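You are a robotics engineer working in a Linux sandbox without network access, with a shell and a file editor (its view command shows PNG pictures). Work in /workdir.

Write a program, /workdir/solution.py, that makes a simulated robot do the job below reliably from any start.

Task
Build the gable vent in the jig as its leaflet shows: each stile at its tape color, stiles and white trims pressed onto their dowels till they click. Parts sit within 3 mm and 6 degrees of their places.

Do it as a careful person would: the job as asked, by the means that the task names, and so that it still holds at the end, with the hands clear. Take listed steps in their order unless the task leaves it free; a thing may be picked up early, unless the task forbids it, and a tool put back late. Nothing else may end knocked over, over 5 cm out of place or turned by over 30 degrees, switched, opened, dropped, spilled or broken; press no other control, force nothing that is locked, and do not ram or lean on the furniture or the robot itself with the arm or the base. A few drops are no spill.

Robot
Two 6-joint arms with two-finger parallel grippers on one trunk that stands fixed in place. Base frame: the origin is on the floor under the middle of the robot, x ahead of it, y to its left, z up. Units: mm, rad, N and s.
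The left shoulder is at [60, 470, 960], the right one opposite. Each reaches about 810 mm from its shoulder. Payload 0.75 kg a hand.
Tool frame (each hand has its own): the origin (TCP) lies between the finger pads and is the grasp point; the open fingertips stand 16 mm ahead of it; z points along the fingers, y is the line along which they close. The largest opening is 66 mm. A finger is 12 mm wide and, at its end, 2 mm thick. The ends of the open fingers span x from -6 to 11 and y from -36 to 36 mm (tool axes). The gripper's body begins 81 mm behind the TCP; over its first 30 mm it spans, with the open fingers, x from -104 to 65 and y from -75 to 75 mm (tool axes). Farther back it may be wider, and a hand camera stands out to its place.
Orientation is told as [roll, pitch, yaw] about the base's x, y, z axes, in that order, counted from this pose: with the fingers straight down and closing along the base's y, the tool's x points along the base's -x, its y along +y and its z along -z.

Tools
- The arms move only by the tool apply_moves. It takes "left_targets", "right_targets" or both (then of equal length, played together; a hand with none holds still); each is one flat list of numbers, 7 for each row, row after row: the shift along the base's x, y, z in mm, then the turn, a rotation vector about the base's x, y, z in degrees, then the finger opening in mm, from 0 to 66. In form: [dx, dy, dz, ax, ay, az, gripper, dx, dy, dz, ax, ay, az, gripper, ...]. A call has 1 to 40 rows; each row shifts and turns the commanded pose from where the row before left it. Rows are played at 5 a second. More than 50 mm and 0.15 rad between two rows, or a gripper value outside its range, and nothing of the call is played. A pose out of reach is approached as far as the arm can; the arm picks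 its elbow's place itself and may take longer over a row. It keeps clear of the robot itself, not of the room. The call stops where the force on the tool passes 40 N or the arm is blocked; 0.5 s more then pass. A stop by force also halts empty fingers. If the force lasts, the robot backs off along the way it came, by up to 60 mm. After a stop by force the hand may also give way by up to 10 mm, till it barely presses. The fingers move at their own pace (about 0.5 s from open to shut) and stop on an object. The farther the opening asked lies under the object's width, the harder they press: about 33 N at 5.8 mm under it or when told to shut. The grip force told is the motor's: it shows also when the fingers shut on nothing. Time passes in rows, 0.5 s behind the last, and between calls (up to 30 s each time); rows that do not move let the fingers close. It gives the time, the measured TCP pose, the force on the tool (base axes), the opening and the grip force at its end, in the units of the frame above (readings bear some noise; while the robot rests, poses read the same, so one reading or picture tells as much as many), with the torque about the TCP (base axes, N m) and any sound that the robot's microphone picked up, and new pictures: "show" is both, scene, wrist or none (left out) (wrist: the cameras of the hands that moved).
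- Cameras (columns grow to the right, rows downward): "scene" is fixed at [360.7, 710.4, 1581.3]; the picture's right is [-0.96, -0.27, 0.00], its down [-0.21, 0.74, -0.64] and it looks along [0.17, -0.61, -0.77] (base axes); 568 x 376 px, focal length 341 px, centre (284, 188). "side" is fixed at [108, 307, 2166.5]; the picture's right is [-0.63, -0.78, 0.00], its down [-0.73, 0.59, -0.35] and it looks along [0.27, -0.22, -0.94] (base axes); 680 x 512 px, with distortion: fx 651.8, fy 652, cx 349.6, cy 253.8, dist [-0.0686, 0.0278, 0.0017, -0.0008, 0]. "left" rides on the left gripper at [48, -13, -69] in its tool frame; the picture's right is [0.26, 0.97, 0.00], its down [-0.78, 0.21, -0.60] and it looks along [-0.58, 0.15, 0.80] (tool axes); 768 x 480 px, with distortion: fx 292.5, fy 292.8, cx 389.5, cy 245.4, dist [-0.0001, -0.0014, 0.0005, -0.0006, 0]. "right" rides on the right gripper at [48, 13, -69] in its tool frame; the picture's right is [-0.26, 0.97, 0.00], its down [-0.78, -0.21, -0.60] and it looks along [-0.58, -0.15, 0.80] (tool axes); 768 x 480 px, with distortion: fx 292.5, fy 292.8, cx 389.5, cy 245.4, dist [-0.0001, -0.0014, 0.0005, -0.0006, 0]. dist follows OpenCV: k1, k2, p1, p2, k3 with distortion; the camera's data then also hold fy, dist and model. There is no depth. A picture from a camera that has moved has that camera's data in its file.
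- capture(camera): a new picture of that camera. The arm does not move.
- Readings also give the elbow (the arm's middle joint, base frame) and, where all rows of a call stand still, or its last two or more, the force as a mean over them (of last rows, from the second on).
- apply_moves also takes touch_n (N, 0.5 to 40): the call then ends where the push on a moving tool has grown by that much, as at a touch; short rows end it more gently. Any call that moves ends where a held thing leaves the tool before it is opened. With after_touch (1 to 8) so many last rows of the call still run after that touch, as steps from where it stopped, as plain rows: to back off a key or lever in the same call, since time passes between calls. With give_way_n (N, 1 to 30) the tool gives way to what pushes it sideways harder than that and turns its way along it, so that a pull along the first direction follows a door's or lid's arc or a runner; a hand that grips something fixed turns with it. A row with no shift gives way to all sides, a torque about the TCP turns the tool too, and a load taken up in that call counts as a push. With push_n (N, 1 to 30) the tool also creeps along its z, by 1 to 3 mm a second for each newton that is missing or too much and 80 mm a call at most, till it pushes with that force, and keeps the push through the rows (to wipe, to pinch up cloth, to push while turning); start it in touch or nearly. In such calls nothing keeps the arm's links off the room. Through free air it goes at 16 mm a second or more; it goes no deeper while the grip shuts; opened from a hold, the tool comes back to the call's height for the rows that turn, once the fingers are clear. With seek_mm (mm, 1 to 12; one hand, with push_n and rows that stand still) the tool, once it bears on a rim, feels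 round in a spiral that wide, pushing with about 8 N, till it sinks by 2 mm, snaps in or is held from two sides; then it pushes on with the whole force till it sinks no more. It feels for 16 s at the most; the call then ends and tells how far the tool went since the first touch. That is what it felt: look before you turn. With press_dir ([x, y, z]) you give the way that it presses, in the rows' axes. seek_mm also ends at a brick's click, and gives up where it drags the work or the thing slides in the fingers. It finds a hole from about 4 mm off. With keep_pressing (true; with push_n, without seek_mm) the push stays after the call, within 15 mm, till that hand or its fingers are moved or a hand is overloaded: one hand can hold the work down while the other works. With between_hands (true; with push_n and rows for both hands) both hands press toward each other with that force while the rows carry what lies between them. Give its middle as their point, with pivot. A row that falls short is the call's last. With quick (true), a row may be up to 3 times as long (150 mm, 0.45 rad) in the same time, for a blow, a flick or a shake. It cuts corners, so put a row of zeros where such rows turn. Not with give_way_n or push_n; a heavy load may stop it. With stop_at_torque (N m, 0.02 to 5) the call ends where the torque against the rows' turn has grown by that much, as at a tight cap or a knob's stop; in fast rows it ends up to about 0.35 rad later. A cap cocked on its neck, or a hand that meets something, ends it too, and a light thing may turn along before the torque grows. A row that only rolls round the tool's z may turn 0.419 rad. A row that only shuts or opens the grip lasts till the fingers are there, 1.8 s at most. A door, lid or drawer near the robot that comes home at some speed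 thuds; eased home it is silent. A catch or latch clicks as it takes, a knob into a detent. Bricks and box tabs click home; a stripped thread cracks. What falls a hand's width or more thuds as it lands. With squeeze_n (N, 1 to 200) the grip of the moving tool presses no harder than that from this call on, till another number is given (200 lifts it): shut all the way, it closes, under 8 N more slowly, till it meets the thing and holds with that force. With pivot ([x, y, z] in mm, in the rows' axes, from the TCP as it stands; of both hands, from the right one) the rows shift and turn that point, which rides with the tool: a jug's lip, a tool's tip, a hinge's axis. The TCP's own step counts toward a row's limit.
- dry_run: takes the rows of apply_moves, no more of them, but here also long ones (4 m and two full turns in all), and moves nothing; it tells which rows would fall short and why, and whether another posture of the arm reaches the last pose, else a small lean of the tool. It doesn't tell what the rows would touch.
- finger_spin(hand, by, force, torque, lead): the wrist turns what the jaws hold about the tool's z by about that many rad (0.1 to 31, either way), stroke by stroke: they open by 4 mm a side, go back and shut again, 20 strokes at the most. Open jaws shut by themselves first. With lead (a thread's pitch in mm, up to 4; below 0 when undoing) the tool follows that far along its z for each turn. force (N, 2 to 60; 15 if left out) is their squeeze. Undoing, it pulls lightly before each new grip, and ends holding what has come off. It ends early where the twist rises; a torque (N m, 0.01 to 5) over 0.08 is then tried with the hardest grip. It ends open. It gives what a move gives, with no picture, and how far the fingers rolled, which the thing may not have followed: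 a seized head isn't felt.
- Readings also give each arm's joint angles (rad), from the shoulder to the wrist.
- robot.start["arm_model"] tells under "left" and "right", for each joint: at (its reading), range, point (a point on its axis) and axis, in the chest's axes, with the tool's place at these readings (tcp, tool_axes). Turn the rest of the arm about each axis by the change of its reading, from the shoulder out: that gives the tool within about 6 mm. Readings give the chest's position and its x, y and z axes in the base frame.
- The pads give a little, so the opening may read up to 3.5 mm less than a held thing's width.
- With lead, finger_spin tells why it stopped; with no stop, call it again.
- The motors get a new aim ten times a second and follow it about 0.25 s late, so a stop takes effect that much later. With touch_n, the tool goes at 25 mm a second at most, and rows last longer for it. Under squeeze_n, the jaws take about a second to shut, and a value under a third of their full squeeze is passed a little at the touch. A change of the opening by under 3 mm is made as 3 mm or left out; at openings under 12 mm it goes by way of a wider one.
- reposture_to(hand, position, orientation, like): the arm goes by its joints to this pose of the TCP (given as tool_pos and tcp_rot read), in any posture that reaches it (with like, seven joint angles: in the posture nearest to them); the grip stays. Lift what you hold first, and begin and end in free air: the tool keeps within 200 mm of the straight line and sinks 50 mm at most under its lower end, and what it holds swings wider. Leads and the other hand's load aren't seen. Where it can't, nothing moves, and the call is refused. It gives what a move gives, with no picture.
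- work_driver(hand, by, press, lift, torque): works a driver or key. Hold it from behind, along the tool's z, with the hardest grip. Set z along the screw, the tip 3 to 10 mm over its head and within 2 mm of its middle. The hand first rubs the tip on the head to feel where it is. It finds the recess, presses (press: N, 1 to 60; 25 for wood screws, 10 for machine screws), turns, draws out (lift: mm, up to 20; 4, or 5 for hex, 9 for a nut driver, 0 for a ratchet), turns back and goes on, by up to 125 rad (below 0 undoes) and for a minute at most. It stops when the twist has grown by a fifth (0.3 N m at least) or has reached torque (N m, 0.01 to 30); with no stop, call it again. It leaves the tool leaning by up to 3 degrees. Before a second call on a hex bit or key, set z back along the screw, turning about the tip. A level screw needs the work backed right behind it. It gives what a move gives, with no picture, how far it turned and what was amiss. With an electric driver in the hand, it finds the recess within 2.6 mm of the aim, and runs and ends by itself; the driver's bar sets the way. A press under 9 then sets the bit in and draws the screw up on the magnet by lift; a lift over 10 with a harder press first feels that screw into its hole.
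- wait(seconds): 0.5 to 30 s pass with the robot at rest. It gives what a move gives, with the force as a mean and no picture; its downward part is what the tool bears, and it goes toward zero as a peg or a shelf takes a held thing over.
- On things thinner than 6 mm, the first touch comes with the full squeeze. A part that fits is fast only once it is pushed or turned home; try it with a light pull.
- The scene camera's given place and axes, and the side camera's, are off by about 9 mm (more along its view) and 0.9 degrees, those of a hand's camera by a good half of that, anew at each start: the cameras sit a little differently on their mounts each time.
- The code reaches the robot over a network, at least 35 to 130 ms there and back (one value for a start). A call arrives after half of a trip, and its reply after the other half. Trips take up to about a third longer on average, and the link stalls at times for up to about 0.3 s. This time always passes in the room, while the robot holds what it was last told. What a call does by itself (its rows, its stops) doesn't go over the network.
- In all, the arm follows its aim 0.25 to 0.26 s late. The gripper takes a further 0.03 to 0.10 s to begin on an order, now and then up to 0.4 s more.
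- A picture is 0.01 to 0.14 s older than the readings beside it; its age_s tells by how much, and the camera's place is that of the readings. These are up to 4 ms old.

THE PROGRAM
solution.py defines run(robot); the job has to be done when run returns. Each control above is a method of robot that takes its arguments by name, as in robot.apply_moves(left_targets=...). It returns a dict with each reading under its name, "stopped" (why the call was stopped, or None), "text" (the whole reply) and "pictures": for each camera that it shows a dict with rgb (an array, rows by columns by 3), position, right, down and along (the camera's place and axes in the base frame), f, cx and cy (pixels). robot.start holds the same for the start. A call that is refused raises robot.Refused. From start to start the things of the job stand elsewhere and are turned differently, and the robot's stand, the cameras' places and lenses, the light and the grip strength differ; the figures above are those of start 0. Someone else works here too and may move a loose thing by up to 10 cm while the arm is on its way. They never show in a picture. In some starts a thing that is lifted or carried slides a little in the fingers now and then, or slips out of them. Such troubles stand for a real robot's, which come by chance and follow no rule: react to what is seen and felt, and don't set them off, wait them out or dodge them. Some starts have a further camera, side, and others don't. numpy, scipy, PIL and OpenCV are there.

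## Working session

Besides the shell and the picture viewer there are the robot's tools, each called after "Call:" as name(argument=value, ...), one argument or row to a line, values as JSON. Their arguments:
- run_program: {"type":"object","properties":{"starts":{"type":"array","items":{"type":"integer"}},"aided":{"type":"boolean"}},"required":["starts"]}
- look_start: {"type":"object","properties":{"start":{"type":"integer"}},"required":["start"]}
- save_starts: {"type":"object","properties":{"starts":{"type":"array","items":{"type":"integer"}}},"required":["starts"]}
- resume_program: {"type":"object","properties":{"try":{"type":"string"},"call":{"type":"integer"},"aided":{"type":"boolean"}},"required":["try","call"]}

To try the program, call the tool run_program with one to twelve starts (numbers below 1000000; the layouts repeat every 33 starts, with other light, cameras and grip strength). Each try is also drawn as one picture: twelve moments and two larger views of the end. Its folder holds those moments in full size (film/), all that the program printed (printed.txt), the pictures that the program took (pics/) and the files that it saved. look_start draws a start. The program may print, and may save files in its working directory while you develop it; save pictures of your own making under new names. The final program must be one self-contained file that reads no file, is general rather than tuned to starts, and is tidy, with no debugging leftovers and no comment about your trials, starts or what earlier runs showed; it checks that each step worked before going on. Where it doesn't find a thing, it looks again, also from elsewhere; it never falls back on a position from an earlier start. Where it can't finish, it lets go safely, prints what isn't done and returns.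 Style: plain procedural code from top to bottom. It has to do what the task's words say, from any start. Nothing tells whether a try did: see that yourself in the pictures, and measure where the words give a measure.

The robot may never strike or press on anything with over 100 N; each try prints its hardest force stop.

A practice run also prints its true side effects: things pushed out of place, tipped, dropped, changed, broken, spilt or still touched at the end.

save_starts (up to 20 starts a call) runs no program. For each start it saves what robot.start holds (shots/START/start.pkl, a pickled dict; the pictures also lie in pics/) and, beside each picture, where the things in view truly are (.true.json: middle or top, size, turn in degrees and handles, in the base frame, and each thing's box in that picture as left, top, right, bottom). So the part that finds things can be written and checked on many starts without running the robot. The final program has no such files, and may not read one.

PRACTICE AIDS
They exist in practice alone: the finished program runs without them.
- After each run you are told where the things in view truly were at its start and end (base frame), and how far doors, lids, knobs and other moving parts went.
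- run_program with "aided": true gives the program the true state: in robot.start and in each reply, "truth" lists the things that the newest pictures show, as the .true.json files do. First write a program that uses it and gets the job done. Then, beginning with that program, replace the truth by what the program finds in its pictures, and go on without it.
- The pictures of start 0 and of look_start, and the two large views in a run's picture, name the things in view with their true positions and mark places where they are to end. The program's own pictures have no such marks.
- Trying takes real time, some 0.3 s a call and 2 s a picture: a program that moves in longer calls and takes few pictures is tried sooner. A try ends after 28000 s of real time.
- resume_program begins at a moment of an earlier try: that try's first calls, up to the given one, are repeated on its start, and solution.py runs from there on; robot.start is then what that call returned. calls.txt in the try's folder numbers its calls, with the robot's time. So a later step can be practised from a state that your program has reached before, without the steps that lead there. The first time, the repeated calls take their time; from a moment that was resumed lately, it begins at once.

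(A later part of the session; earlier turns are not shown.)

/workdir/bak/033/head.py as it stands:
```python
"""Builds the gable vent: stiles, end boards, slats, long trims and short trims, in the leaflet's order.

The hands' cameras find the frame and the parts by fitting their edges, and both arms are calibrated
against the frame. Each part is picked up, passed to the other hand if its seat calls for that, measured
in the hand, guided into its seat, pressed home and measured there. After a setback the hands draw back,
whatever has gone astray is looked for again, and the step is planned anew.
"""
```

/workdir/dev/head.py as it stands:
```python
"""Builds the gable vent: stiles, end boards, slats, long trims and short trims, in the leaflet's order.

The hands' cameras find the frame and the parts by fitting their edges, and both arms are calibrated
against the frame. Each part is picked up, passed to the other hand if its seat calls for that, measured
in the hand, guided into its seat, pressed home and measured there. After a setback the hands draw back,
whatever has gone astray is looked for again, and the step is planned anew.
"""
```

Call:
run_program(
  starts=[219,220,221,222,225,226,229],
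)

```text
start 219: the program ran to its end; ended at 1441 s after 811 calls; force stops 0; side effects: none; picture: runs/033_start219/film.png
truly, at the start (base frame, mm): end board middle [460.0, -194.0, 773.0], turned -86.0 degrees; end board middle [494.0, -192.0, 773.0], turned -86.0 degrees; cedar slat middle [290.0, -205.0, 770.0], turned -86.0 degrees; cedar slat middle [324.0, -203.0, 770.0], turned -86.0 degrees; cedar slat middle [358.0, -201.0, 770.0], turned -86.0 degrees; cedar slat middle [392.0, -199.0, 770.0], turned -86.0 degrees; cedar slat middle [426.0, -196.0, 770.0], turned -86.0 degrees; blue taped stile middle [395.0, 298.0, 767.0], turned 2.0 degrees; green taped stile middle [490.0, 343.0, 767.0], turned -1.0 degrees; long trim middle [408.0, 419.0, 749.0], turned -2.0 degrees; long trim middle [386.0, 554.0, 749.0], turned -23.0 degrees; short trim middle [408.0, -388.0, 749.0], turned -127.0 degrees; short trim middle [655.0, -254.0, 749.0], turned -4.0 degrees; screen frame middle [430.0, 80.0, 753.0], turned -90.0 degrees; slat rack middle [392.0, -199.0, 750.0], turned -86.0 degrees; gable vent leaflet middle [724.0, 42.0, 873.0], turned -98.0 degrees
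truly, at the end (base frame, mm): end board middle [432.0, -39.0, 779.0], turned 0.0 degrees; end board middle [431.0, 200.0, 779.0], turned 0.0 degrees; cedar slat middle [431.0, -1.0, 772.0], turned 0.0 degrees; cedar slat middle [430.0, 39.0, 772.0], turned 0.0 degrees; cedar slat middle [432.0, 79.0, 772.0], turned 0.0 degrees; cedar slat middle [430.0, 119.0, 772.0], turned 0.0 degrees; cedar slat middle [431.0, 159.0, 772.0], turned 0.0 degrees; blue taped stile middle [352.0, 81.0, 779.0], turned -90.0 degrees; green taped stile middle [510.0, 81.0, 779.0], turned -90.0 degrees; long trim middle [513.0, 81.0, 805.0], turned 90.0 degrees; long trim middle [349.0, 81.0, 805.0], turned 90.0 degrees; short trim middle [431.0, 200.0, 805.0], turned -180.0 degrees; short trim middle [432.0, -39.0, 805.0], turned 0.0 degrees; slat rack middle [391.0, -199.0, 750.0], turned -87.0 degrees
slat: the slat does not go in
short trim: the short trim is no longer where it was
short trim: the short trim lies the other way up
The vent is built.

start 220: the program ran to its end; ended at 1459 s after 804 calls; force stops 0; side effects: none; picture: runs/033_start220/film.png
truly, at the start (base frame, mm): end board middle [524.0, -382.0, 773.0], turned -96.0 degrees; end board middle [557.0, -386.0, 773.0], turned -96.0 degrees; cedar slat middle [355.0, -363.0, 770.0], turned -96.0 degrees; cedar slat middle [389.0, -367.0, 770.0], turned -96.0 degrees; cedar slat middle [422.0, -370.0, 770.0], turned -96.0 degrees; cedar slat middle [456.0, -374.0, 770.0], turned -96.0 degrees; cedar slat middle [490.0, -378.0, 770.0], turned -96.0 degrees; blue taped stile middle [571.0, 126.0, 767.0], turned 1.0 degrees; green taped stile middle [495.0, 190.0, 767.0], turned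 -1.0 degrees; long trim middle [502.0, 246.0, 749.0], turned 3.0 degrees; long trim middle [560.0, 363.0, 749.0], turned 20.0 degrees; short trim middle [384.0, -554.0, 749.0], turned 27.0 degrees; short trim middle [509.0, -559.0, 749.0], turned -114.0 degrees; screen frame middle [480.0, -70.0, 753.0], turned -90.0 degrees; slat rack middle [456.0, -374.0, 750.0], turned -96.0 degrees
truly, at the end (base frame, mm): end board middle [479.0, -189.0, 779.0], turned 0.0 degrees; end board middle [481.0, 49.0, 779.0], turned 180.0 degrees; cedar slat middle [480.0, -152.0, 772.0], turned 180.0 degrees; cedar slat middle [481.0, -32.0, 772.0], turned 180.0 degrees; cedar slat middle [479.0, -112.0, 772.0], turned 180.0 degrees; cedar slat middle [479.0, -72.0, 772.0], turned 180.0 degrees; cedar slat middle [479.0, 8.0, 772.0], turned 180.0 degrees; blue taped stile middle [401.0, -70.0, 779.0], turned -90.0 degrees; green taped stile middle [559.0, -71.0, 779.0], turned -90.0 degrees; long trim middle [562.0, -71.0, 805.0], turned -90.0 degrees; long trim middle [398.0, -70.0, 805.0], turned -90.0 degrees; short trim middle [481.0, 49.0, 805.0], turned 180.0 degrees; short trim middle [479.0, -189.0, 805.0], turned 180.0 degrees; slat rack middle [455.0, -374.0, 750.0], turned -96.0 degrees
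slat: the slat has slipped out of the right hand
long trim: the long trim is no longer where it was
long trim: the long trim lies the other way up
The vent is built.

start 221: the program ran to its end; ended at 2500 s after 1497 calls; force stops 1, the hardest at 49 N; side effects: none; picture: runs/033_start221/film.png
truly, at the start (base frame, mm): end board middle [488.0, -272.0, 773.0], turned -102.0 degrees; end board middle [521.0, -279.0, 773.0], turned -102.0 degrees; cedar slat middle [321.0, -236.0, 770.0], turned -102.0 degrees; cedar slat middle [355.0, -243.0, 770.0], turned -102.0 degrees; cedar slat middle [388.0, -250.0, 770.0], turned -102.0 degrees; cedar slat middle [421.0, -258.0, 770.0], turned -102.0 degrees; cedar slat middle [454.0, -265.0, 770.0], turned -102.0 degrees; blue taped stile middle [390.0, 243.0, 767.0], turned -6.0 degrees; green taped stile middle [433.0, 300.0, 767.0], turned -3.0 degrees; long trim middle [393.0, 362.0, 749.0], turned 176.0 degrees; long trim middle [398.0, 494.0, 749.0], turned 26.0 degrees; short trim middle [326.0, -458.0, 749.0], turned -130.0 degrees; short trim middle [607.0, -372.0, 749.0], turned -76.0 degrees; slat rack middle [421.0, -258.0, 750.0], turned -102.0 degrees; screen frame middle [430.0, 30.0, 753.0], turned -90.0 degrees
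truly, at the end (base frame, mm): end board middle [488.0, -272.0, 773.0], turned -102.0 degrees; end board middle [521.0, -279.0, 773.0], turned -102.0 degrees; cedar slat middle [321.0, -236.0, 770.0], turned -102.0 degrees; cedar slat middle [355.0, -243.0, 770.0], turned -102.0 degrees; cedar slat middle [388.0, -250.0, 770.0], turned -102.0 degrees; cedar slat middle [421.0, -258.0, 770.0], turned -102.0 degrees; cedar slat middle [454.0, -265.0, 770.0], turned -102.0 degrees; blue taped stile middle [350.0, 29.0, 779.0], turned -90.0 degrees; green taped stile middle [508.0, 29.0, 779.0], turned -90.0 degrees; long trim middle [393.0, 362.0, 749.0], turned 176.0 degrees; long trim middle [398.0, 494.0, 749.0], turned 26.0 degrees; short trim middle [326.0, -458.0, 749.0], turned -130.0 degrees; short trim middle [607.0, -372.0, 749.0], turned -76.0 degrees; slat rack middle [421.0, -258.0, 750.0], turned -102.0 degrees
blue stile: the blue stile is not home
blue stile: the right hand does not get to its place
blue stile: the blue stile is not home
blue stile: the blue stile is not home
blue stile: the blue stile is not home
blue stile: the blue stile has slipped out of the left hand
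blue stile: the blue stile is not home
blue stile: the blue stile is not home
blue stile: the blue stile is not home
blue stile: the blue stile is not home
blue stile: the blue stile is not home
blue stile: the blue stile is not home
blue stile: the blue stile is not home
blue stile: the blue stile is not home
blue stile: the blue stile is not home
Not done: blue stile, end board, end board, slat, slat, slat, slat, slat, long trim, long trim, short trim, short trim

start 222: the program ran to its end; ended at 1443 s after 804 calls; force stops 0; side effects: none; picture: runs/033_start222/film.png
truly, at the start (base frame, mm): end board middle [528.0, -246.0, 773.0], turned -83.0 degrees; end board middle [562.0, -242.0, 773.0], turned -83.0 degrees; cedar slat middle [359.0, -266.0, 770.0], turned -83.0 degrees; cedar slat middle [393.0, -262.0, 770.0], turned -83.0 degrees; cedar slat middle [426.0, -258.0, 770.0], turned -83.0 degrees; cedar slat middle [460.0, -254.0, 770.0], turned -83.0 degrees; cedar slat middle [494.0, -250.0, 770.0], turned -83.0 degrees; blue taped stile middle [418.0, 237.0, 767.0], turned 8.0 degrees; green taped stile middle [400.0, 299.0, 767.0], turned 1.0 degrees; long trim middle [410.0, 377.0, 749.0], turned 7.0 degrees; long trim middle [480.0, 523.0, 749.0], turned -155.0 degrees; short trim middle [359.0, -468.0, 749.0], turned 63.0 degrees; short trim middle [601.0, -396.0, 749.0], turned 13.0 degrees; slat rack middle [460.0, -254.0, 750.0], turned -83.0 degrees; screen frame middle [430.0, 30.0, 753.0], turned -90.0 degrees
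truly, at the end (base frame, mm): end board middle [430.0, -87.0, 779.0], turned 0.0 degrees; end board middle [430.0, 150.0, 779.0], turned 0.0 degrees; cedar slat middle [430.0, -50.0, 772.0], turned -180.0 degrees; cedar slat middle [430.0, -10.0, 772.0], turned -180.0 degrees; cedar slat middle [430.0, 30.0, 772.0], turned -180.0 degrees; cedar slat middle [430.0, 70.0, 772.0], turned -180.0 degrees; cedar slat middle [430.0, 110.0, 772.0], turned -180.0 degrees; blue taped stile middle [350.0, 31.0, 779.0], turned -90.0 degrees; green taped stile middle [508.0, 31.0, 779.0], turned -90.0 degrees; long trim middle [347.0, 31.0, 805.0], turned 90.0 degrees; long trim middle [511.0, 31.0, 805.0], turned -90.0 degrees; short trim middle [430.0, -87.0, 805.0], turned -180.0 degrees; short trim middle [430.0, 150.0, 805.0], turned -180.0 degrees; slat rack middle [463.0, -254.0, 750.0], turned -83.0 degrees
end board: the hand does not get round the end board
The vent is built.

start 225: the program ran to its end; ended at 2792 s after 1551 calls; force stops 0; side effects: none; picture: runs/033_start225/film.png
truly, at the start (base frame, mm): end board middle [546.0, -205.0, 773.0], turned -98.0 degrees; end board middle [580.0, -210.0, 773.0], turned -98.0 degrees; cedar slat middle [378.0, -180.0, 770.0], turned -98.0 degrees; cedar slat middle [411.0, -185.0, 770.0], turned -98.0 degrees; cedar slat middle [445.0, -190.0, 770.0], turned -98.0 degrees; cedar slat middle [479.0, -195.0, 770.0], turned -98.0 degrees; cedar slat middle [512.0, -200.0, 770.0], turned -98.0 degrees; blue taped stile middle [509.0, 289.0, 767.0], turned -7.0 degrees; green taped stile middle [524.0, 356.0, 767.0], turned 1.0 degrees; long trim middle [494.0, 412.0, 749.0], turned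 0.0 degrees; long trim middle [492.0, 562.0, 749.0], turned 142.0 degrees; short trim middle [450.0, -386.0, 749.0], turned -46.0 degrees; short trim middle [648.0, -424.0, 749.0], turned -40.0 degrees; screen frame middle [530.0, 80.0, 753.0], turned -90.0 degrees; slat rack middle [479.0, -195.0, 750.0], turned -98.0 degrees
truly, at the end (base frame, mm): 
slat: the slat is not seen in the hand
slat: the slat is not seen in the hand
slat: out of reach
slat: the slat has shifted in the hand
slat: the slat does not go in
slat: the slat is not seen in the hand
slat: the slat is not seen in the hand
slat: the slat is not seen in the hand
slat: the slat is not seen in the hand
slat: the slat is not seen in the hand
slat: the slat is not seen in the hand
slat: the fingers did not close on the slat
slat: the slat is not seen in the hand
slat: the slat is not seen in the hand
slat: the slat is not seen in the hand
slat: the slat is not seen in the hand
slat: the fingers did not close on the slat
slat: out of reach
slat: the slat is not seen in the hand
slat: the slat is not seen in the hand
slat: the slat is not seen in the hand
slat: the slat is not seen in its seat
slat: the slat is not seen in the hand
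slat: the slat is not seen in the hand
slat: the slat is not seen in the hand
slat: the slat is not seen in the hand
slat: the slat is not seen in the hand
slat: the slat is not seen in the hand
slat: the slat is not seen in the hand
slat: the right hand does not get to its place
slat: the slat is not seen in the hand
slat: the slat is not seen in the hand
Not done: slat, slat, slat, long trim, long trim, short trim, short trim

start 226: the program ran to its end; ended at 1566 s after 855 calls; force stops 0; side effects: none; picture: runs/033_start226/film.png
truly, at the start (base frame, mm): end board middle [551.0, -183.0, 773.0], turned -91.0 degrees; end board middle [585.0, -184.0, 773.0], turned -91.0 degrees; cedar slat middle [381.0, -179.0, 770.0], turned -91.0 degrees; cedar slat middle [415.0, -180.0, 770.0], turned -91.0 degrees; cedar slat middle [449.0, -181.0, 770.0], turned -91.0 degrees; cedar slat middle [483.0, -181.0, 770.0], turned -91.0 degrees; cedar slat middle [517.0, -182.0, 770.0], turned -91.0 degrees; blue taped stile middle [537.0, 298.0, 767.0], turned -1.0 degrees; green taped stile middle [546.0, 352.0, 767.0], turned 3.0 degrees; long trim middle [604.0, 442.0, 749.0], turned -175.0 degrees; long trim middle [624.0, 532.0, 749.0], turned -2.0 degrees; short trim middle [488.0, -362.0, 749.0], turned 56.0 degrees; short trim middle [631.0, -389.0, 749.0], turned 136.0 degrees; screen frame middle [530.0, 80.0, 753.0], turned -90.0 degrees; slat rack middle [483.0, -181.0, 750.0], turned -91.0 degrees
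truly, at the end (base frame, mm): end board middle [530.0, 198.0, 779.0], turned 0.0 degrees; end board middle [529.0, -40.0, 779.0], turned 180.0 degrees; cedar slat middle [529.0, -2.0, 772.0], turned 0.0 degrees; cedar slat middle [530.0, 38.0, 772.0], turned 180.0 degrees; cedar slat middle [530.0, 78.0, 772.0], turned 180.0 degrees; cedar slat middle [530.0, 118.0, 772.0], turned 180.0 degrees; cedar slat middle [530.0, 158.0, 772.0], turned 180.0 degrees; blue taped stile middle [451.0, 80.0, 779.0], turned -90.0 degrees; green taped stile middle [609.0, 79.0, 779.0], turned -90.0 degrees; long trim middle [612.0, 79.0, 805.0], turned 90.0 degrees; long trim middle [448.0, 80.0, 805.0], turned -90.0 degrees; short trim middle [529.0, -40.0, 805.0], turned 0.0 degrees; short trim middle [530.0, 198.0, 805.0], turned 0.0 degrees; slat rack middle [479.0, -182.0, 750.0], turned -91.0 degrees
long trim: the long trim is no longer where it was
short trim: the short trim is not seen in its seat
short trim: the short trim lies the other way up
The vent is built.

start 229: the program ran to its end; ended at 1521 s after 837 calls; force stops 0; side effects: none; picture: runs/033_start229/film.png
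truly, at the start (base frame, mm): end board middle [520.0, -211.0, 773.0], turned -94.0 degrees; end board middle [554.0, -213.0, 773.0], turned -94.0 degrees; cedar slat middle [350.0, -200.0, 770.0], turned -94.0 degrees; cedar slat middle [384.0, -202.0, 770.0], turned -94.0 degrees; cedar slat middle [418.0, -204.0, 770.0], turned -94.0 degrees; cedar slat middle [452.0, -207.0, 770.0], turned -94.0 degrees; cedar slat middle [486.0, -209.0, 770.0], turned -94.0 degrees; blue taped stile middle [539.0, 292.0, 767.0], turned 4.0 degrees; green taped stile middle [509.0, 346.0, 767.0], turned -1.0 degrees; long trim middle [497.0, 410.0, 749.0], turned 0.0 degrees; long trim middle [509.0, 541.0, 749.0], turned 6.0 degrees; short trim middle [439.0, -392.0, 749.0], turned 107.0 degrees; short trim middle [608.0, -427.0, 749.0], turned 89.0 degrees; screen frame middle [480.0, 80.0, 753.0], turned -90.0 degrees; slat rack middle [452.0, -207.0, 750.0], turned -94.0 degrees
truly, at the end (base frame, mm): end board middle [482.0, -41.0, 779.0], turned -180.0 degrees; end board middle [481.0, 198.0, 779.0], turned 0.0 degrees; cedar slat middle [481.0, -5.0, 772.0], turned 178.0 degrees; cedar slat middle [482.0, 35.0, 772.0], turned 179.0 degrees; cedar slat middle [481.0, 76.0, 772.0], turned 179.0 degrees; cedar slat middle [481.0, 116.0, 772.0], turned 179.0 degrees; cedar slat middle [481.0, 156.0, 772.0], turned 179.0 degrees; blue taped stile middle [402.0, 79.0, 779.0], turned -90.0 degrees; green taped stile middle [561.0, 79.0, 782.0], turned -90.0 degrees; long trim middle [564.0, 79.0, 808.0], turned 90.0 degrees; long trim middle [399.0, 79.0, 805.0], turned 90.0 degrees; short trim middle [490.0, -37.0, 817.0], turned -23.0 degrees; short trim middle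 [608.0, -427.0, 749.0], turned 89.0 degrees; slat rack middle [450.0, -207.0, 750.0], turned -94.0 degrees
blue stile: the blue stile has slipped out of the left hand
short trim: the right hand does not get to its place
short trim: the short trim is not seen in its seat
short trim: no way found to bring the short trim to its seat
short trim: no way found to bring the short trim to its seat
short trim: no way found to bring the short trim to its seat
short trim: no way found to bring the short trim to its seat
short trim: no way found to bring the short trim to its seat
short trim: no way found to bring the short trim to its seat
short trim: no way found to bring the short trim to its seat
short trim: no way found to bring the short trim to its seat
short trim: no way found to bring the short trim to its seat
short trim: no way found to bring the short trim to its seat
short trim: no way found to bring the short trim to its seat
short trim: no way found to bring the short trim to its seat
short trim: no way found to bring the short trim to its seat
Not done: short trim, short trim
```

```bash
cd /workdir; mkdir -p bak/033 && cp dev/p*.py dev/head.py solution.py bak/033/; ls runs/033_start221 runs/033_start221/film; ls runs/033_start221/pics | wc -l; head -c 1500 runs/033_start221/calls.txt; du -sh runs; df -h /workdir | tail -1
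```

```text
runs/033_start221:
calls.txt
film
film.png
pics
printed.txt
solution.py

runs/033_start221/film:
00_0s.png
01_67s.png
02_160s.png
03_242s.png
04_377s.png
05_576s.png
06_877s.png
07_1150s.png
08_1423s.png
09_1661s.png
10_2053s.png
11_2500s.png
626
1 0.9 s reposture_to
2 2.3 s apply_moves
3 3.1 s reposture_to
4 7.6 s apply_moves
5 7.7 s capture
6 8.9 s apply_moves
7 10.4 s apply_moves
8 10.5 s capture
9 19.5 s apply_moves
10 21.5 s apply_moves
11 21.6 s capture
12 25.5 s apply_moves
13 25.7 s capture
14 30.4 s apply_moves
15 30.5 s capture
16 39.2 s apply_moves
17 40.0 s apply_moves
18 40.1 s capture
19 42.5 s apply_moves
20 42.6 s capture
21 46.4 s apply_moves
22 46.5 s capture
23 49.5 s apply_moves
24 49.6 s capture
25 53.0 s apply_moves
26 53.1 s capture
27 55.5 s apply_moves
28 55.6 s capture
29 58.3 s apply_moves
30 58.4 s capture
31 59.9 s apply_moves
32 62.3 s apply_moves
33 62.4 s capture
34 67.1 s apply_moves
35 67.2 s capture
36 76.4 s apply_moves
37 78.8 s apply_moves
38 78.8 s capture
39 81.0 s apply_moves
40 81.0 s capture
41 89.8 s apply_moves
42 92.8 s apply_moves
43 93.1 s capture
44 96.9 s apply_moves
45 97.0 s capture
46 103.8 s apply_moves
47 103.9 s capture
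48 105.8 s apply_moves
49 105.9 s capture
50 108.6 s apply_moves
51 108.7 s capture
52 113.2 s apply_moves
53 113.6 s capture
54 116.3 s apply_moves
55 116.4 s capture
56 141.2 s apply_moves
57 141.3 s capture
58 143.7 s apply_moves
59 143.8 s capture
60 146.4 s apply_moves
61 146.5 s capture
62 148.4 s apply_moves
63 148.5 s capture
64 151.8 s apply_moves
65 151.9 s capture
66 154.7 s apply_moves
67 154.8 s capture
68 156.8 s apply_moves
69 156.9 s capture
70 159.9 s apply_moves
71 160.0 s capture
72 163.0 s apply_moves
73 163.1 s capture
74 164.6.8G	runs
/dev/vda        252G  8.5G   73G  11% /
```

View /workdir/runs/033_start221/film.png

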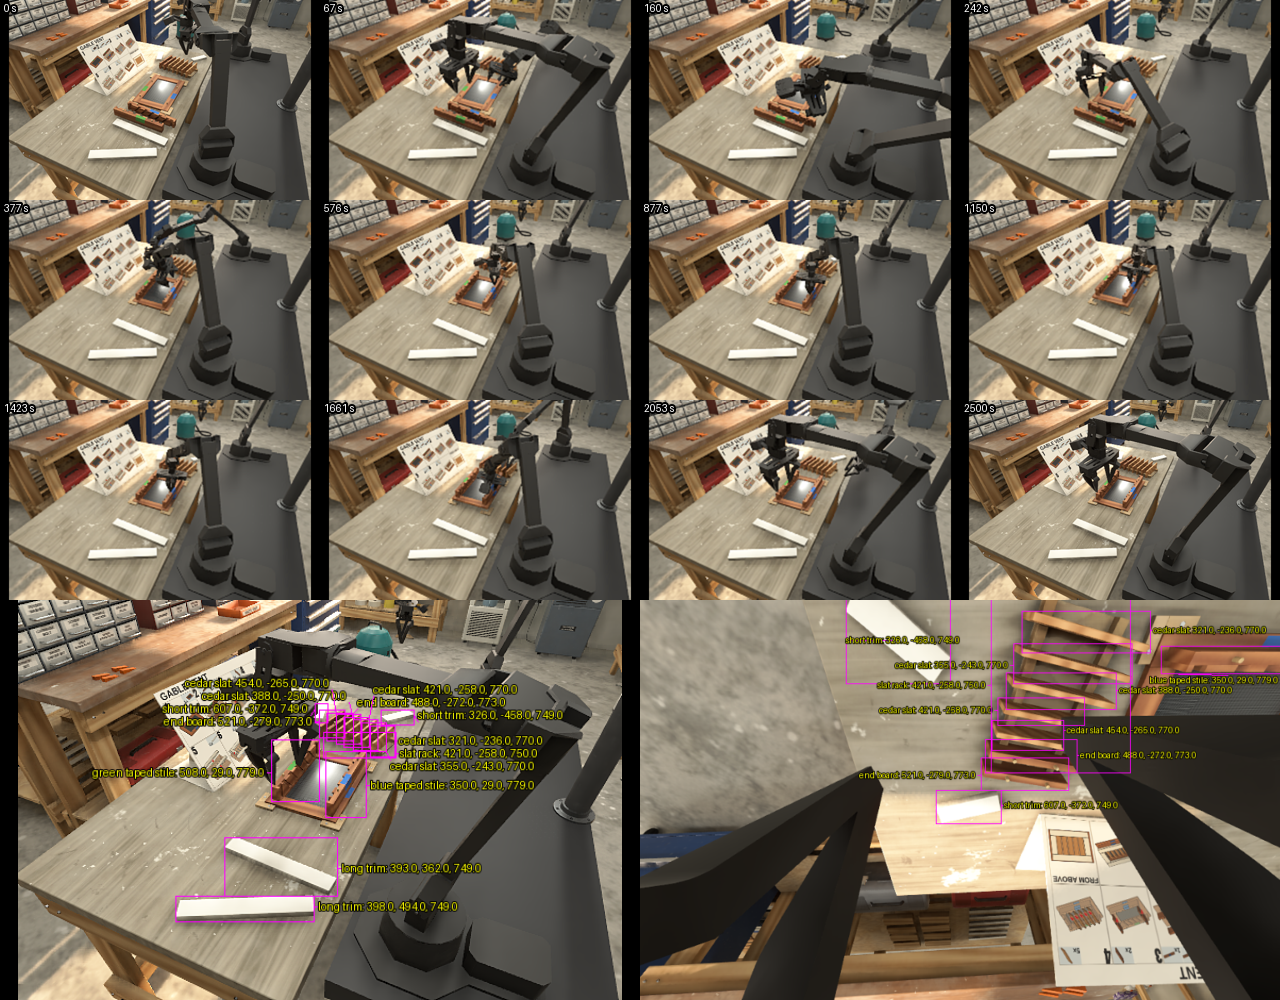

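```bash
cd /workdir && sed -n 1,345p dev/p9_handle.py
```

```text
# ---------------------------------------------------------------- taking, passing and setting down

def holder(world, part):
    return next((arm for arm in world.arms if arm.held is part), None)


def grasp_in_hand(world, arm):
    """The planned grasp that is nearest to how the part sits in the hand."""
    return int(np.argmin(grasp_distances(grasps_of(world, arm.held.kind), inv(arm.hold))))


def firmly_held(arm):
    """Whether enough of the pads' length is still on the part."""
    line = carry(inv(arm.hold), np.arange(FINGER_TIP - 0.5, -14, -1)[:, None] * EZ)
    shape = arm.held.shape
    return arm.width < 7 or ((line > shape.lo) & (line < shape.hi)).all(1).sum() > (7 if "trim" in arm.held.kind else 13)


def best_opening(world, arm, part, tool, width, widest=12):
    """The opening that leaves the fingers most room between the part and its neighbours."""
    gaps = np.arange(3.0, widest + 1)
    openings = np.minimum(width + 2 * gaps, WIDE_OPEN)
    others = boxes_of(standing(world, [part]))
    room = [box_clearance(placed_balls(tool, finger_balls(opening)), others) for opening in openings]
    gaps = np.minimum(gaps, 3 + 0.6 / (abs(tool[2, 1]) + 0.01))
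    return openings[np.argmax(np.minimum(gaps, np.array(room) + 1.5) + 0.01 * gaps)]


def close_on(world, arm, part, grasp, width):
    set_grip(world, arm, 0)
    print("      closed", arm.side, round(arm.opening, 1), "of", width, "squeeze", arm.squeeze)  #dev
    if not width - 4 < arm.opening < width + 2.5:
        set_grip(world, arm, width + 16)
        raise Setback("the fingers did not close on the %s" % part.kind)
    arm.held, arm.hold, arm.width, arm.unseen, arm.misses = part, inv(grasp), width, 0, 0
    part.T = tool_at(arm) @ arm.hold


def let_go(world, arm, up=0.0):
    """Opens the hand and draws it back."""
    part, arm.held = arm.held, None
    set_grip(world, arm, best_opening(world, arm, part, tool_at(arm), arm.width, 8))
    glide(world, arm, shift(0, 0, up) @ tool_at(arm) @ shift(0, 0, -BACK_OFF), pace=8)


def see_resting(world, part, views):
    """Checks that a part still rests where it was thought to, and measures it there. The newest view comes first."""
    start = part.T
    if part.rack is not None:
        load = [part] + [p for p in world.parts if p.rack is part.rack and p is not part]
        starts = [(b, b.T) for b in load + [part.rack]]
        seen = fit_rack(world, part.rack, load, views, COARSE)[0] > 0.55
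    else:
        starts = [(part, start)]
        prior = dict(sigma=(6, 6, 2, 1.5, 1.5, 3), axes=start[:3, :3].T)
        seen = fit_from(world, part, [start], views, prior) > 0.5
    shares = [edges_found(view, part, solids(world, [part]))[0].mean() for view in views]
    print("      resting", part.kind, err6(part.T, start), np.array(shares), seen)  #dev
    if not seen or shares[0] < max(0.5, 0.7 * max(shares)):
        for body, T in starts:
            body.T = T
        part.astray = True
        raise Setback("the %s is no longer where it was" % part.kind)


def pick_up(world, plan):
    arm, part, grasps = plan.arm, plan.part, grasps_of(world, plan.part.kind)
    grasp, width = grasps.T[plan.grasp], grasps.width[plan.grasp]

    def tool():
        return shift(middle_of(part)) @ spin(EZ, plan.skew) @ shift(-middle_of(part)) @ part.T @ grasp

    arm.grip = WIDE_OPEN
    make_room(world, arm, [tool()])
    side_view = go_and_look(world, arm, part, distances=(150, 280))
    see_resting(world, part, [side_view])
    travel(world, arm, raised(tool(), 42) @ shift(0, 0, -15))
    views = [take_view(world, arm), side_view]
    see_resting(world, part, views)
    if is_upside_down(world, views, part):
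        part.T = part.T @ turn_over(part)
        raise Setback("the %s lies the other way up" % part.kind)
    arm.grip = WIDE_OPEN if abs(plan.skew) > 1 else best_opening(world, arm, part, tool(), width)
    hover(world, arm, raised(tool(), 33) @ shift(0, 0, -5), 1.5)
    part.astray = True
    glide(world, arm, tool(), pace=6)
    if settle(world, arm, tool(), 1.3, 3) > 6:
        raise Setback("the hand does not get round the %s" % part.kind)
    close_on(world, arm, part, grasp, width)
    part.rack, part.astray = None, False
    glide(world, arm, raised(tool_at(arm), 42) if part.way_out is None else shift(part.way_out) @ tool_at(arm), pace=5)
    part.way_out = None


def passing_pose(world, giver, taker, grasp, width, opening):
    """A pose of the held part at which the other hand can take it with this grasp, or None."""
    part, passes = giver.held, grasps_of(world, giver.held.kind).passes
    poses, best = passes.poses, None
    for spread in (1.0, 0.5, 0.0):
        given, taken = poses @ inv(giver.hold), poses @ grasp
        q1, cost1 = reach_cost(giver, given, given @ shift(0, 0, -BACK_OFF))
        q2, cost2 = reach_cost(taker, taken, taken @ shift(0, 0, -BACK_OFF - 20))
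        lever = poses[:, :2, 3] - given[:, :2, 3]
        cost = cost1 + cost2 + (poses[:, 2, 3] - 880) / 150 + np.linalg.norm(lever, axis=1) / 100
        if may_swivel(part.kind, min(width, giver.width)):
            cost[~as_seated(world, poses)] = np.inf
        good = []
        for k in np.argsort(cost)[:min(25, np.isfinite(cost).sum())]:
            balls1, balls2 = own_balls(giver, q1[k]), arm_balls(taker, q2[k], hand_balls(opening))
            links = min(ball_clearance(balls1[-6:], balls2), ball_clearance(balls2[-6:], balls1))
            if min(room_clearance(world, np.vstack([balls1, balls2])) - 15, links) > 15 and poses[k, 0, 3] > world.frame.T[0, 3] - 110:
                good.append(poses[k])
        if not good:
            return best
        best = good[0]
        poses = np.array([best] + [nudged(T, spread * world.dice.normal(0, (25, 25, 25, 0.25, 0.25, 0.25)), T[:3, 3])
                                   for T in good[:4] for _ in range(80)])
    return best


def pass_over(world, giver, index):
    part, taker, grasps = giver.held, other_arm(world, giver), grasps_of(world, giver.held.kind)
    grasp, width = grasps.T[index], grasps.width[index]
    opening = min(width + 22, WIDE_OPEN)
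    place = passing_pose(world, giver, taker, grasp, width, opening)
    if place is None:
        raise Setback("no room to pass the %s over" % part.kind)
    travel(world, giver, place @ inv(giver.hold))
    taker.grip = WIDE_OPEN
    own_view = take_view(world, giver)
    side_view = go_and_look(world, taker, part, [own_view], distances=(140, 260))
    see_held(world, giver, [side_view, own_view])
    taker.grip = max(opening, 45)
    travel(world, taker, part.T @ grasp @ shift(0, 0, -BACK_OFF - 20))
    see_held(world, giver, [take_view(world, taker), side_view, take_view(world, giver)])
    target = part.T @ grasp
    if ball_clearance(placed_balls(target, hand_balls(opening)), placed_balls(tool_at(giver), hand_balls(giver.opening))) < 3:
        raise Setback("the hands would meet")
    taker.grip = opening
    hover(world, taker, target @ shift(0, 0, -34), 2.0)
    glide(world, taker, target, pace=7)
    settle(world, taker, target, 1.2, 4)
    close_on(world, taker, part, grasp, width)
    let_go(world, giver)
    glide(world, giver, tool_at(giver) @ shift(0, 0, -20))


def set_down(world, arm, place):
    part = arm.held
    travel(world, arm, shift(0, 0, 35) @ place @ inv(arm.hold))
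    own_view = take_view(world, arm)
    see_held(world, arm, [own_view, go_and_look(world, other_arm(world, arm), part, [own_view], distances=(150, 450))])
    hover(world, arm, shift(0, 0, 8) @ place @ inv(arm.hold), 1.5)
    glide(world, arm, shift(0, 0, -1.5) @ place @ inv(arm.hold), pace=3, learn=0)
    part.T, arm.hold = place, inv(tool_at(arm)) @ place
    let_go(world, arm, 20)


def lay_down(world, arm):
    """Lowers the held part onto a free spot of the table, however it sits in the hand, and lets go."""
    part = arm.held
    rests = [on_table(part.kind, spin(EX, roll)) for roll in (0, 90, 180, 270)]
    tools = shift(0, 0, 28) @ free_places(world, part, rests, 3000) @ inv(arm.hold)
    q, cost = reach_cost(arm, tools, shift(0, 0, 40) @ tools, tools @ shift(0, 0, -BACK_OFF))
    rows = np.flatnonzero(np.isfinite(cost))
    room = np.minimum(hand_room(world, arm, q[rows], np.full(len(rows), min(arm.width + 12, WIDE_OPEN)), [part]), 30)
    if not (room > 0).any():
        raise Setback("no place to lay the %s down" % part.kind)
    best = np.argmin(np.where(room > 0, cost[rows] - room, np.inf))
    travel(world, arm, shift(0, 0, 40) @ tools[rows[best]])
    send(world, arm, [shift(0, 0, -down) @ arm.aim for down in np.arange(4, 42 + room[best], 4)], touch_n=12)
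    part.astray = True
    let_go(world, arm, 20)


def fingertip_poses(world, way, count):
    """Tool poses, leaning this way and that, that put the shut fingertips on the origin from against `way`."""
    z = unit(way + world.dice.normal(0, 0.6, (count, 3)))
    x = unit(np.cross(world.dice.normal(size=(count, 3)), z))
    tools = np.tile(np.eye(4), (count, 1, 1))
    tools[:, :3, :3] = np.stack([x, np.cross(z, x), z], -1)
    tools[:, :3, 3] = -FINGER_TIP * z - way * (5 * np.abs(x @ way))[:, None]
    return tools[z @ way > 0.45]


def shoves(part):
    """Pushes on the sides of a lying part: where the fingertips meet it, and the part's moves along the way."""
    middle, along = middle_of(part), unit(part.T[:3, 0] * (1, 1, 0))
    across, corners = np.cross(EZ, along), corners_of(part)
    half, thick = np.ptp(corners @ along) / 2, np.ptp(corners @ across) / 2

    def foot(spot, way):
        """A point just outside the part's side, a little over its underside there."""
        line = spot + 6 * way + np.arange(-80.0, 40)[:, None] * EZ
        local = carry(inv(part.T), line)
        within = ((local > part.shape.lo) & (local < part.shape.hi)).all(1)
        return np.r_[spot[:2], line[within, 2].min(initial=middle[2]) + 3] - 3 * way

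    options = []
    for side in (-1, 1):
        for far in (20, 35, 50, 70, 95, 125, 160):
            steps = np.r_[-14, np.linspace(0, far, far // 10 + 2)]
            for way, reach in ((side * along, half), (side * across, thick)):
                options.append(Bag(at=foot(middle - reach * way, way), far=far, moves=[shift(s * way) for s in steps]))
            for x in (-0.75 * half, 0.75 * half) if far < half else ():
                lever = x + half * half / (3 * x)
                pivot = middle + (x - lever) * along
                options.append(Bag(at=foot(middle + x * along - side * thick * across, side * across), far=far, moves=[
                    shift(pivot) @ spin(EZ, np.degrees(side * s / lever)) @ shift(-pivot) for s in steps]))
    return options


def plan_shove(world, part, ways):
    """The best push that brings a part to where a hand can grasp it, or at least to a freer or nearer place."""
    start, others, best = above_table(part), [blocks_of(b) for b in standing(world, [part])], Bag(cost=np.inf)
    options = shoves(make_body(part.kind, start))
    ends = [option.moves[-1] @ start for option in options]
    gains = np.min([(resting_costs(world, arm, part, ends) + ways.cost[a]).min(1) for a, arm in enumerate(world.arms)], 0)
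    for option, gain in zip(options, gains):
        poses = np.array(option.moves[1:]) @ start
        room = np.array([box_clearance(placed_balls(poses, part_balls(part.shape)), other) for other in others])
        away = np.min([np.linalg.norm(poses[:, :2, 3] - arm.shoulder[:2], axis=1) for arm in world.arms], 0)
        hindrance = np.maximum(30 - room.min(0), 0) + np.maximum(away - 560, 0) / 5
        gain = min(gain, 100 + hindrance[-1] if hindrance[-1] < hindrance[0] - 4 else np.inf) + option.far / 20
        bumps = (room.min(1) < np.minimum(room[:, 0], 4) - 2).any()
        if gain >= best.cost or bumps or poses[-1, 0, 3] < min(table_edge(world) + 45, start[0, 3]):
            continue
        tips = fingertip_poses(world, -EZ, 800)
        tools = np.array([shift(carry(move, option.at)) @ tips for move in option.moves])
        for arm in world.arms:
            q, cost = reach_cost(arm, tools[len(tools) // 2], *tools[[0, -1]], *(shift(0, 0, 40) @ tools[[0, -1]]))
            rows = np.flatnonzero(gain + cost < best.cost)
            for step, but in [(tools[0], []), (shift(0, 0, 25) @ tools[0], [])] + [(step, [part]) for step in tools[1:]]:
                rows = rows[hand_room(world, arm, joints_for(arm, step[rows]), np.zeros(len(rows)), but) > 1.5]
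            if len(rows):
                k = rows[np.argmin(cost[rows] + 3 * tips[rows, 2, 2])]
                best = Bag(step="shove", cost=gain + cost[k], arm=arm, part=part, tools=tools[:, k], start=start, move=option.moves[-1])
    return best


def shove(world, plan):
    arm, part = plan.arm, plan.part
    print("  shove", arm.side, plan.cost, middle_of(part), heading(part.T), "->", (plan.move @ plan.start)[:3, 3], heading(plan.move @ plan.start))  #dev
    arm.grip = WIDE_OPEN
    make_room(world, arm, plan.tools)
    views = [go_and_look(world, arm, part, distances=(130, 220))]
    see_resting(world, part, [go_and_look(world, arm, part, views, distances=(130, 220))] + views)
    tools = shift(part.T[:3, 3] - plan.start[:3, 3]) @ plan.tools
    arm.grip = 0
    travel(world, arm, shift(0, 0, 40) @ tools[0])
    hover(world, arm, tools[0], 1.5, pace=5)
    part.astray = True
    glide(world, arm, *tools[1:], pace=4)
    part.T = plan.move @ part.T
    clear = tools[-1].copy()
    clear[:3, 3] += 6 * unit(tools[-2, :3, 3] - clear[:3, 3])
    glide(world, arm, clear, shift(0, 0, 45) @ clear, pace=6)
    find_again(world, part)


# ---------------------------------------------------------------- putting parts in

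def offsets_from(place, part):
    """How far the two ends of a part are from where they belong, in the seat's axes."""
    ends = np.array([(-0.7, 0, 0), (0.7, 0, 0)]) * part.shape.hi
    return carry(inv(place) @ part.T, ends) - ends


def tipping_in(place, part, rim, end):
    """Poses that lead one end of a board into its slot, push it to the slot's back and then lower the other end."""
    half = part.shape.hi[0]
    middle = SLOT_BACK - half
    steps = ((3, 3, 6), (3, -8, 6), (-2.5, -8, 6), (-2.5, -9, 0), (middle, -10, 0), (middle, -20, 0))
    return np.array([place @ shift(end * (SLOT_BACK - back), 0, rim + up) @ spin(EY, end * tilt) @ shift(-end * half, 0, 0)
                     for back, up, tilt in steps])


def put_in(world, arm, seat, twin, tilt, release):
    """Guides the held part into its seat and lets go of it there."""
    part, observer, place, rim = arm.held, other_arm(world, arm), tilted(world, seat, tilt), seat.depth
    print("      entry", twin, tilt, release)  #dev
    arm.hold, arm.misses = arm.hold @ inv(twins(seat.kind)[int(twin)]), arm.misses + 1
    seat.snaps, seat.tries = world.snaps, seat.tries + 1
    deepest = rim - part.shape.hi[1] * np.sin(np.radians(abs(tilt)))
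    ways_in = [np.array([place @ shift(0, 0, rim + up) for up in (2.5, -min(6, deepest + 2.5))])]
    if not seat.clicks:
        ways_in = [tipping_in(place, part, rim, end) for end in (1, -1)]
        room = [leeway(joints_for(arm, poses @ inv(arm.hold))).min() for poses in ways_in]
        ways_in = [ways_in[k] for k in np.argsort(room)[::-1] if room[k] >= min(max(room), 0)]

    def tool(height):
        return place @ shift(0, 0, height) @ inv(arm.hold)

    def above(distance):
        return shift(distance * place[:3, 2]) @ ways_in[0][0] @ inv(arm.hold)

    def look():
        see_held(world, arm, [take_view(world, arm), take_view(world, observer)], built(world))
        print("      seen at", offsets_from(place, part).round(1).ravel())  #dev
        return offsets_from(place, part)

    def entered(offsets):
        depth, aside = rim - offsets[:, 2].max(), np.abs(offsets[:, :2]).max()
        if not seat.clicks:
            return depth > 12 and aside < 3 and np.ptp(offsets[:, 2]) < 6
        return (depth > 2.8 and aside < 5.5) or (depth > deepest / 2 - 0.3 and aside < 2.2)

    make_room(world, arm, [above(0), tool(release)])
    travel(world, arm, above(22))
    settle(world, arm, above(22), 2.0, 2)
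    arm.claims = list(joints_for(arm, np.array([above(0), tool(release), tool(release) @ shift(0, 0, -BACK_OFF)])))
    observer.grip = WIDE_OPEN
    views = [take_view(world, arm)]
    views.append(go_and_look(world, observer, part, views, built(world), (185, 320)))
    see_held(world, arm, views, built(world))
    if part.kind == "end board" and is_upside_down(world, views, part):
        arm.hold = arm.hold @ turn_over(part)
        raise Setback("the end board is held the other way up")
    drift = np.zeros(3)
    for reach in (2.5, 3.0, 3.5, 4.5):
        if leeway(joints_for(arm, tool(release))) < -0.04 or (not firmly_held(arm) and seat.tries < 3):
            raise Setback("the %s has shifted in the hand" % part.kind)
        hover(world, arm, above(4), pace=5)
        look()
        settle(world, arm, above(0), 0.9, 5)
        part.way_out = 32 * place[:3, 2]
        glide(world, arm, *(shift(-place[:3, :3] @ drift) @ ways_in[0][1:] @ inv(arm.hold)), pace=2.5, learn=0)
        print("      felt", offsets_from(place, part).round(1).ravel(), arm.force)  #dev
        offsets = look()
        drift = np.clip(drift + 0.5 * seat.clicks * offsets.mean(0) * (1, 1, 0), -1.5, 1.5)
        if seat.clicks and abs(tilt) < 15 and not entered(offsets):
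            send(world, arm, [arm.aim] * 2, push_n=6, seek_mm=reach, press_dir=(-place[:3, 2]).tolist())
            offsets = look()
        if entered(offsets):
            if not seat.clicks:
                glide(world, arm, tool(max(release, offsets[:, 2].min())), tool(release), pace=4, learn=0, touch_n=20)
            elif not tilt and offsets[:, 2].min() > release + 1:
                glide(world, arm, shift((release - offsets[:, 2].mean()) * place[:3, 2]) @ tool_at(arm), pace=3, learn=0)
            seat.part, part.way_out, arm.claims = part, (rim + 10) * place[:3, 2], []
            let_go(world, arm)
            return
        glide(world, arm, shift((rim + 14 - offsets[:, 2].min()) * place[:3, 2]) @ tool_at(arm), pace=4, learn=0)
        part.way_out = None
```

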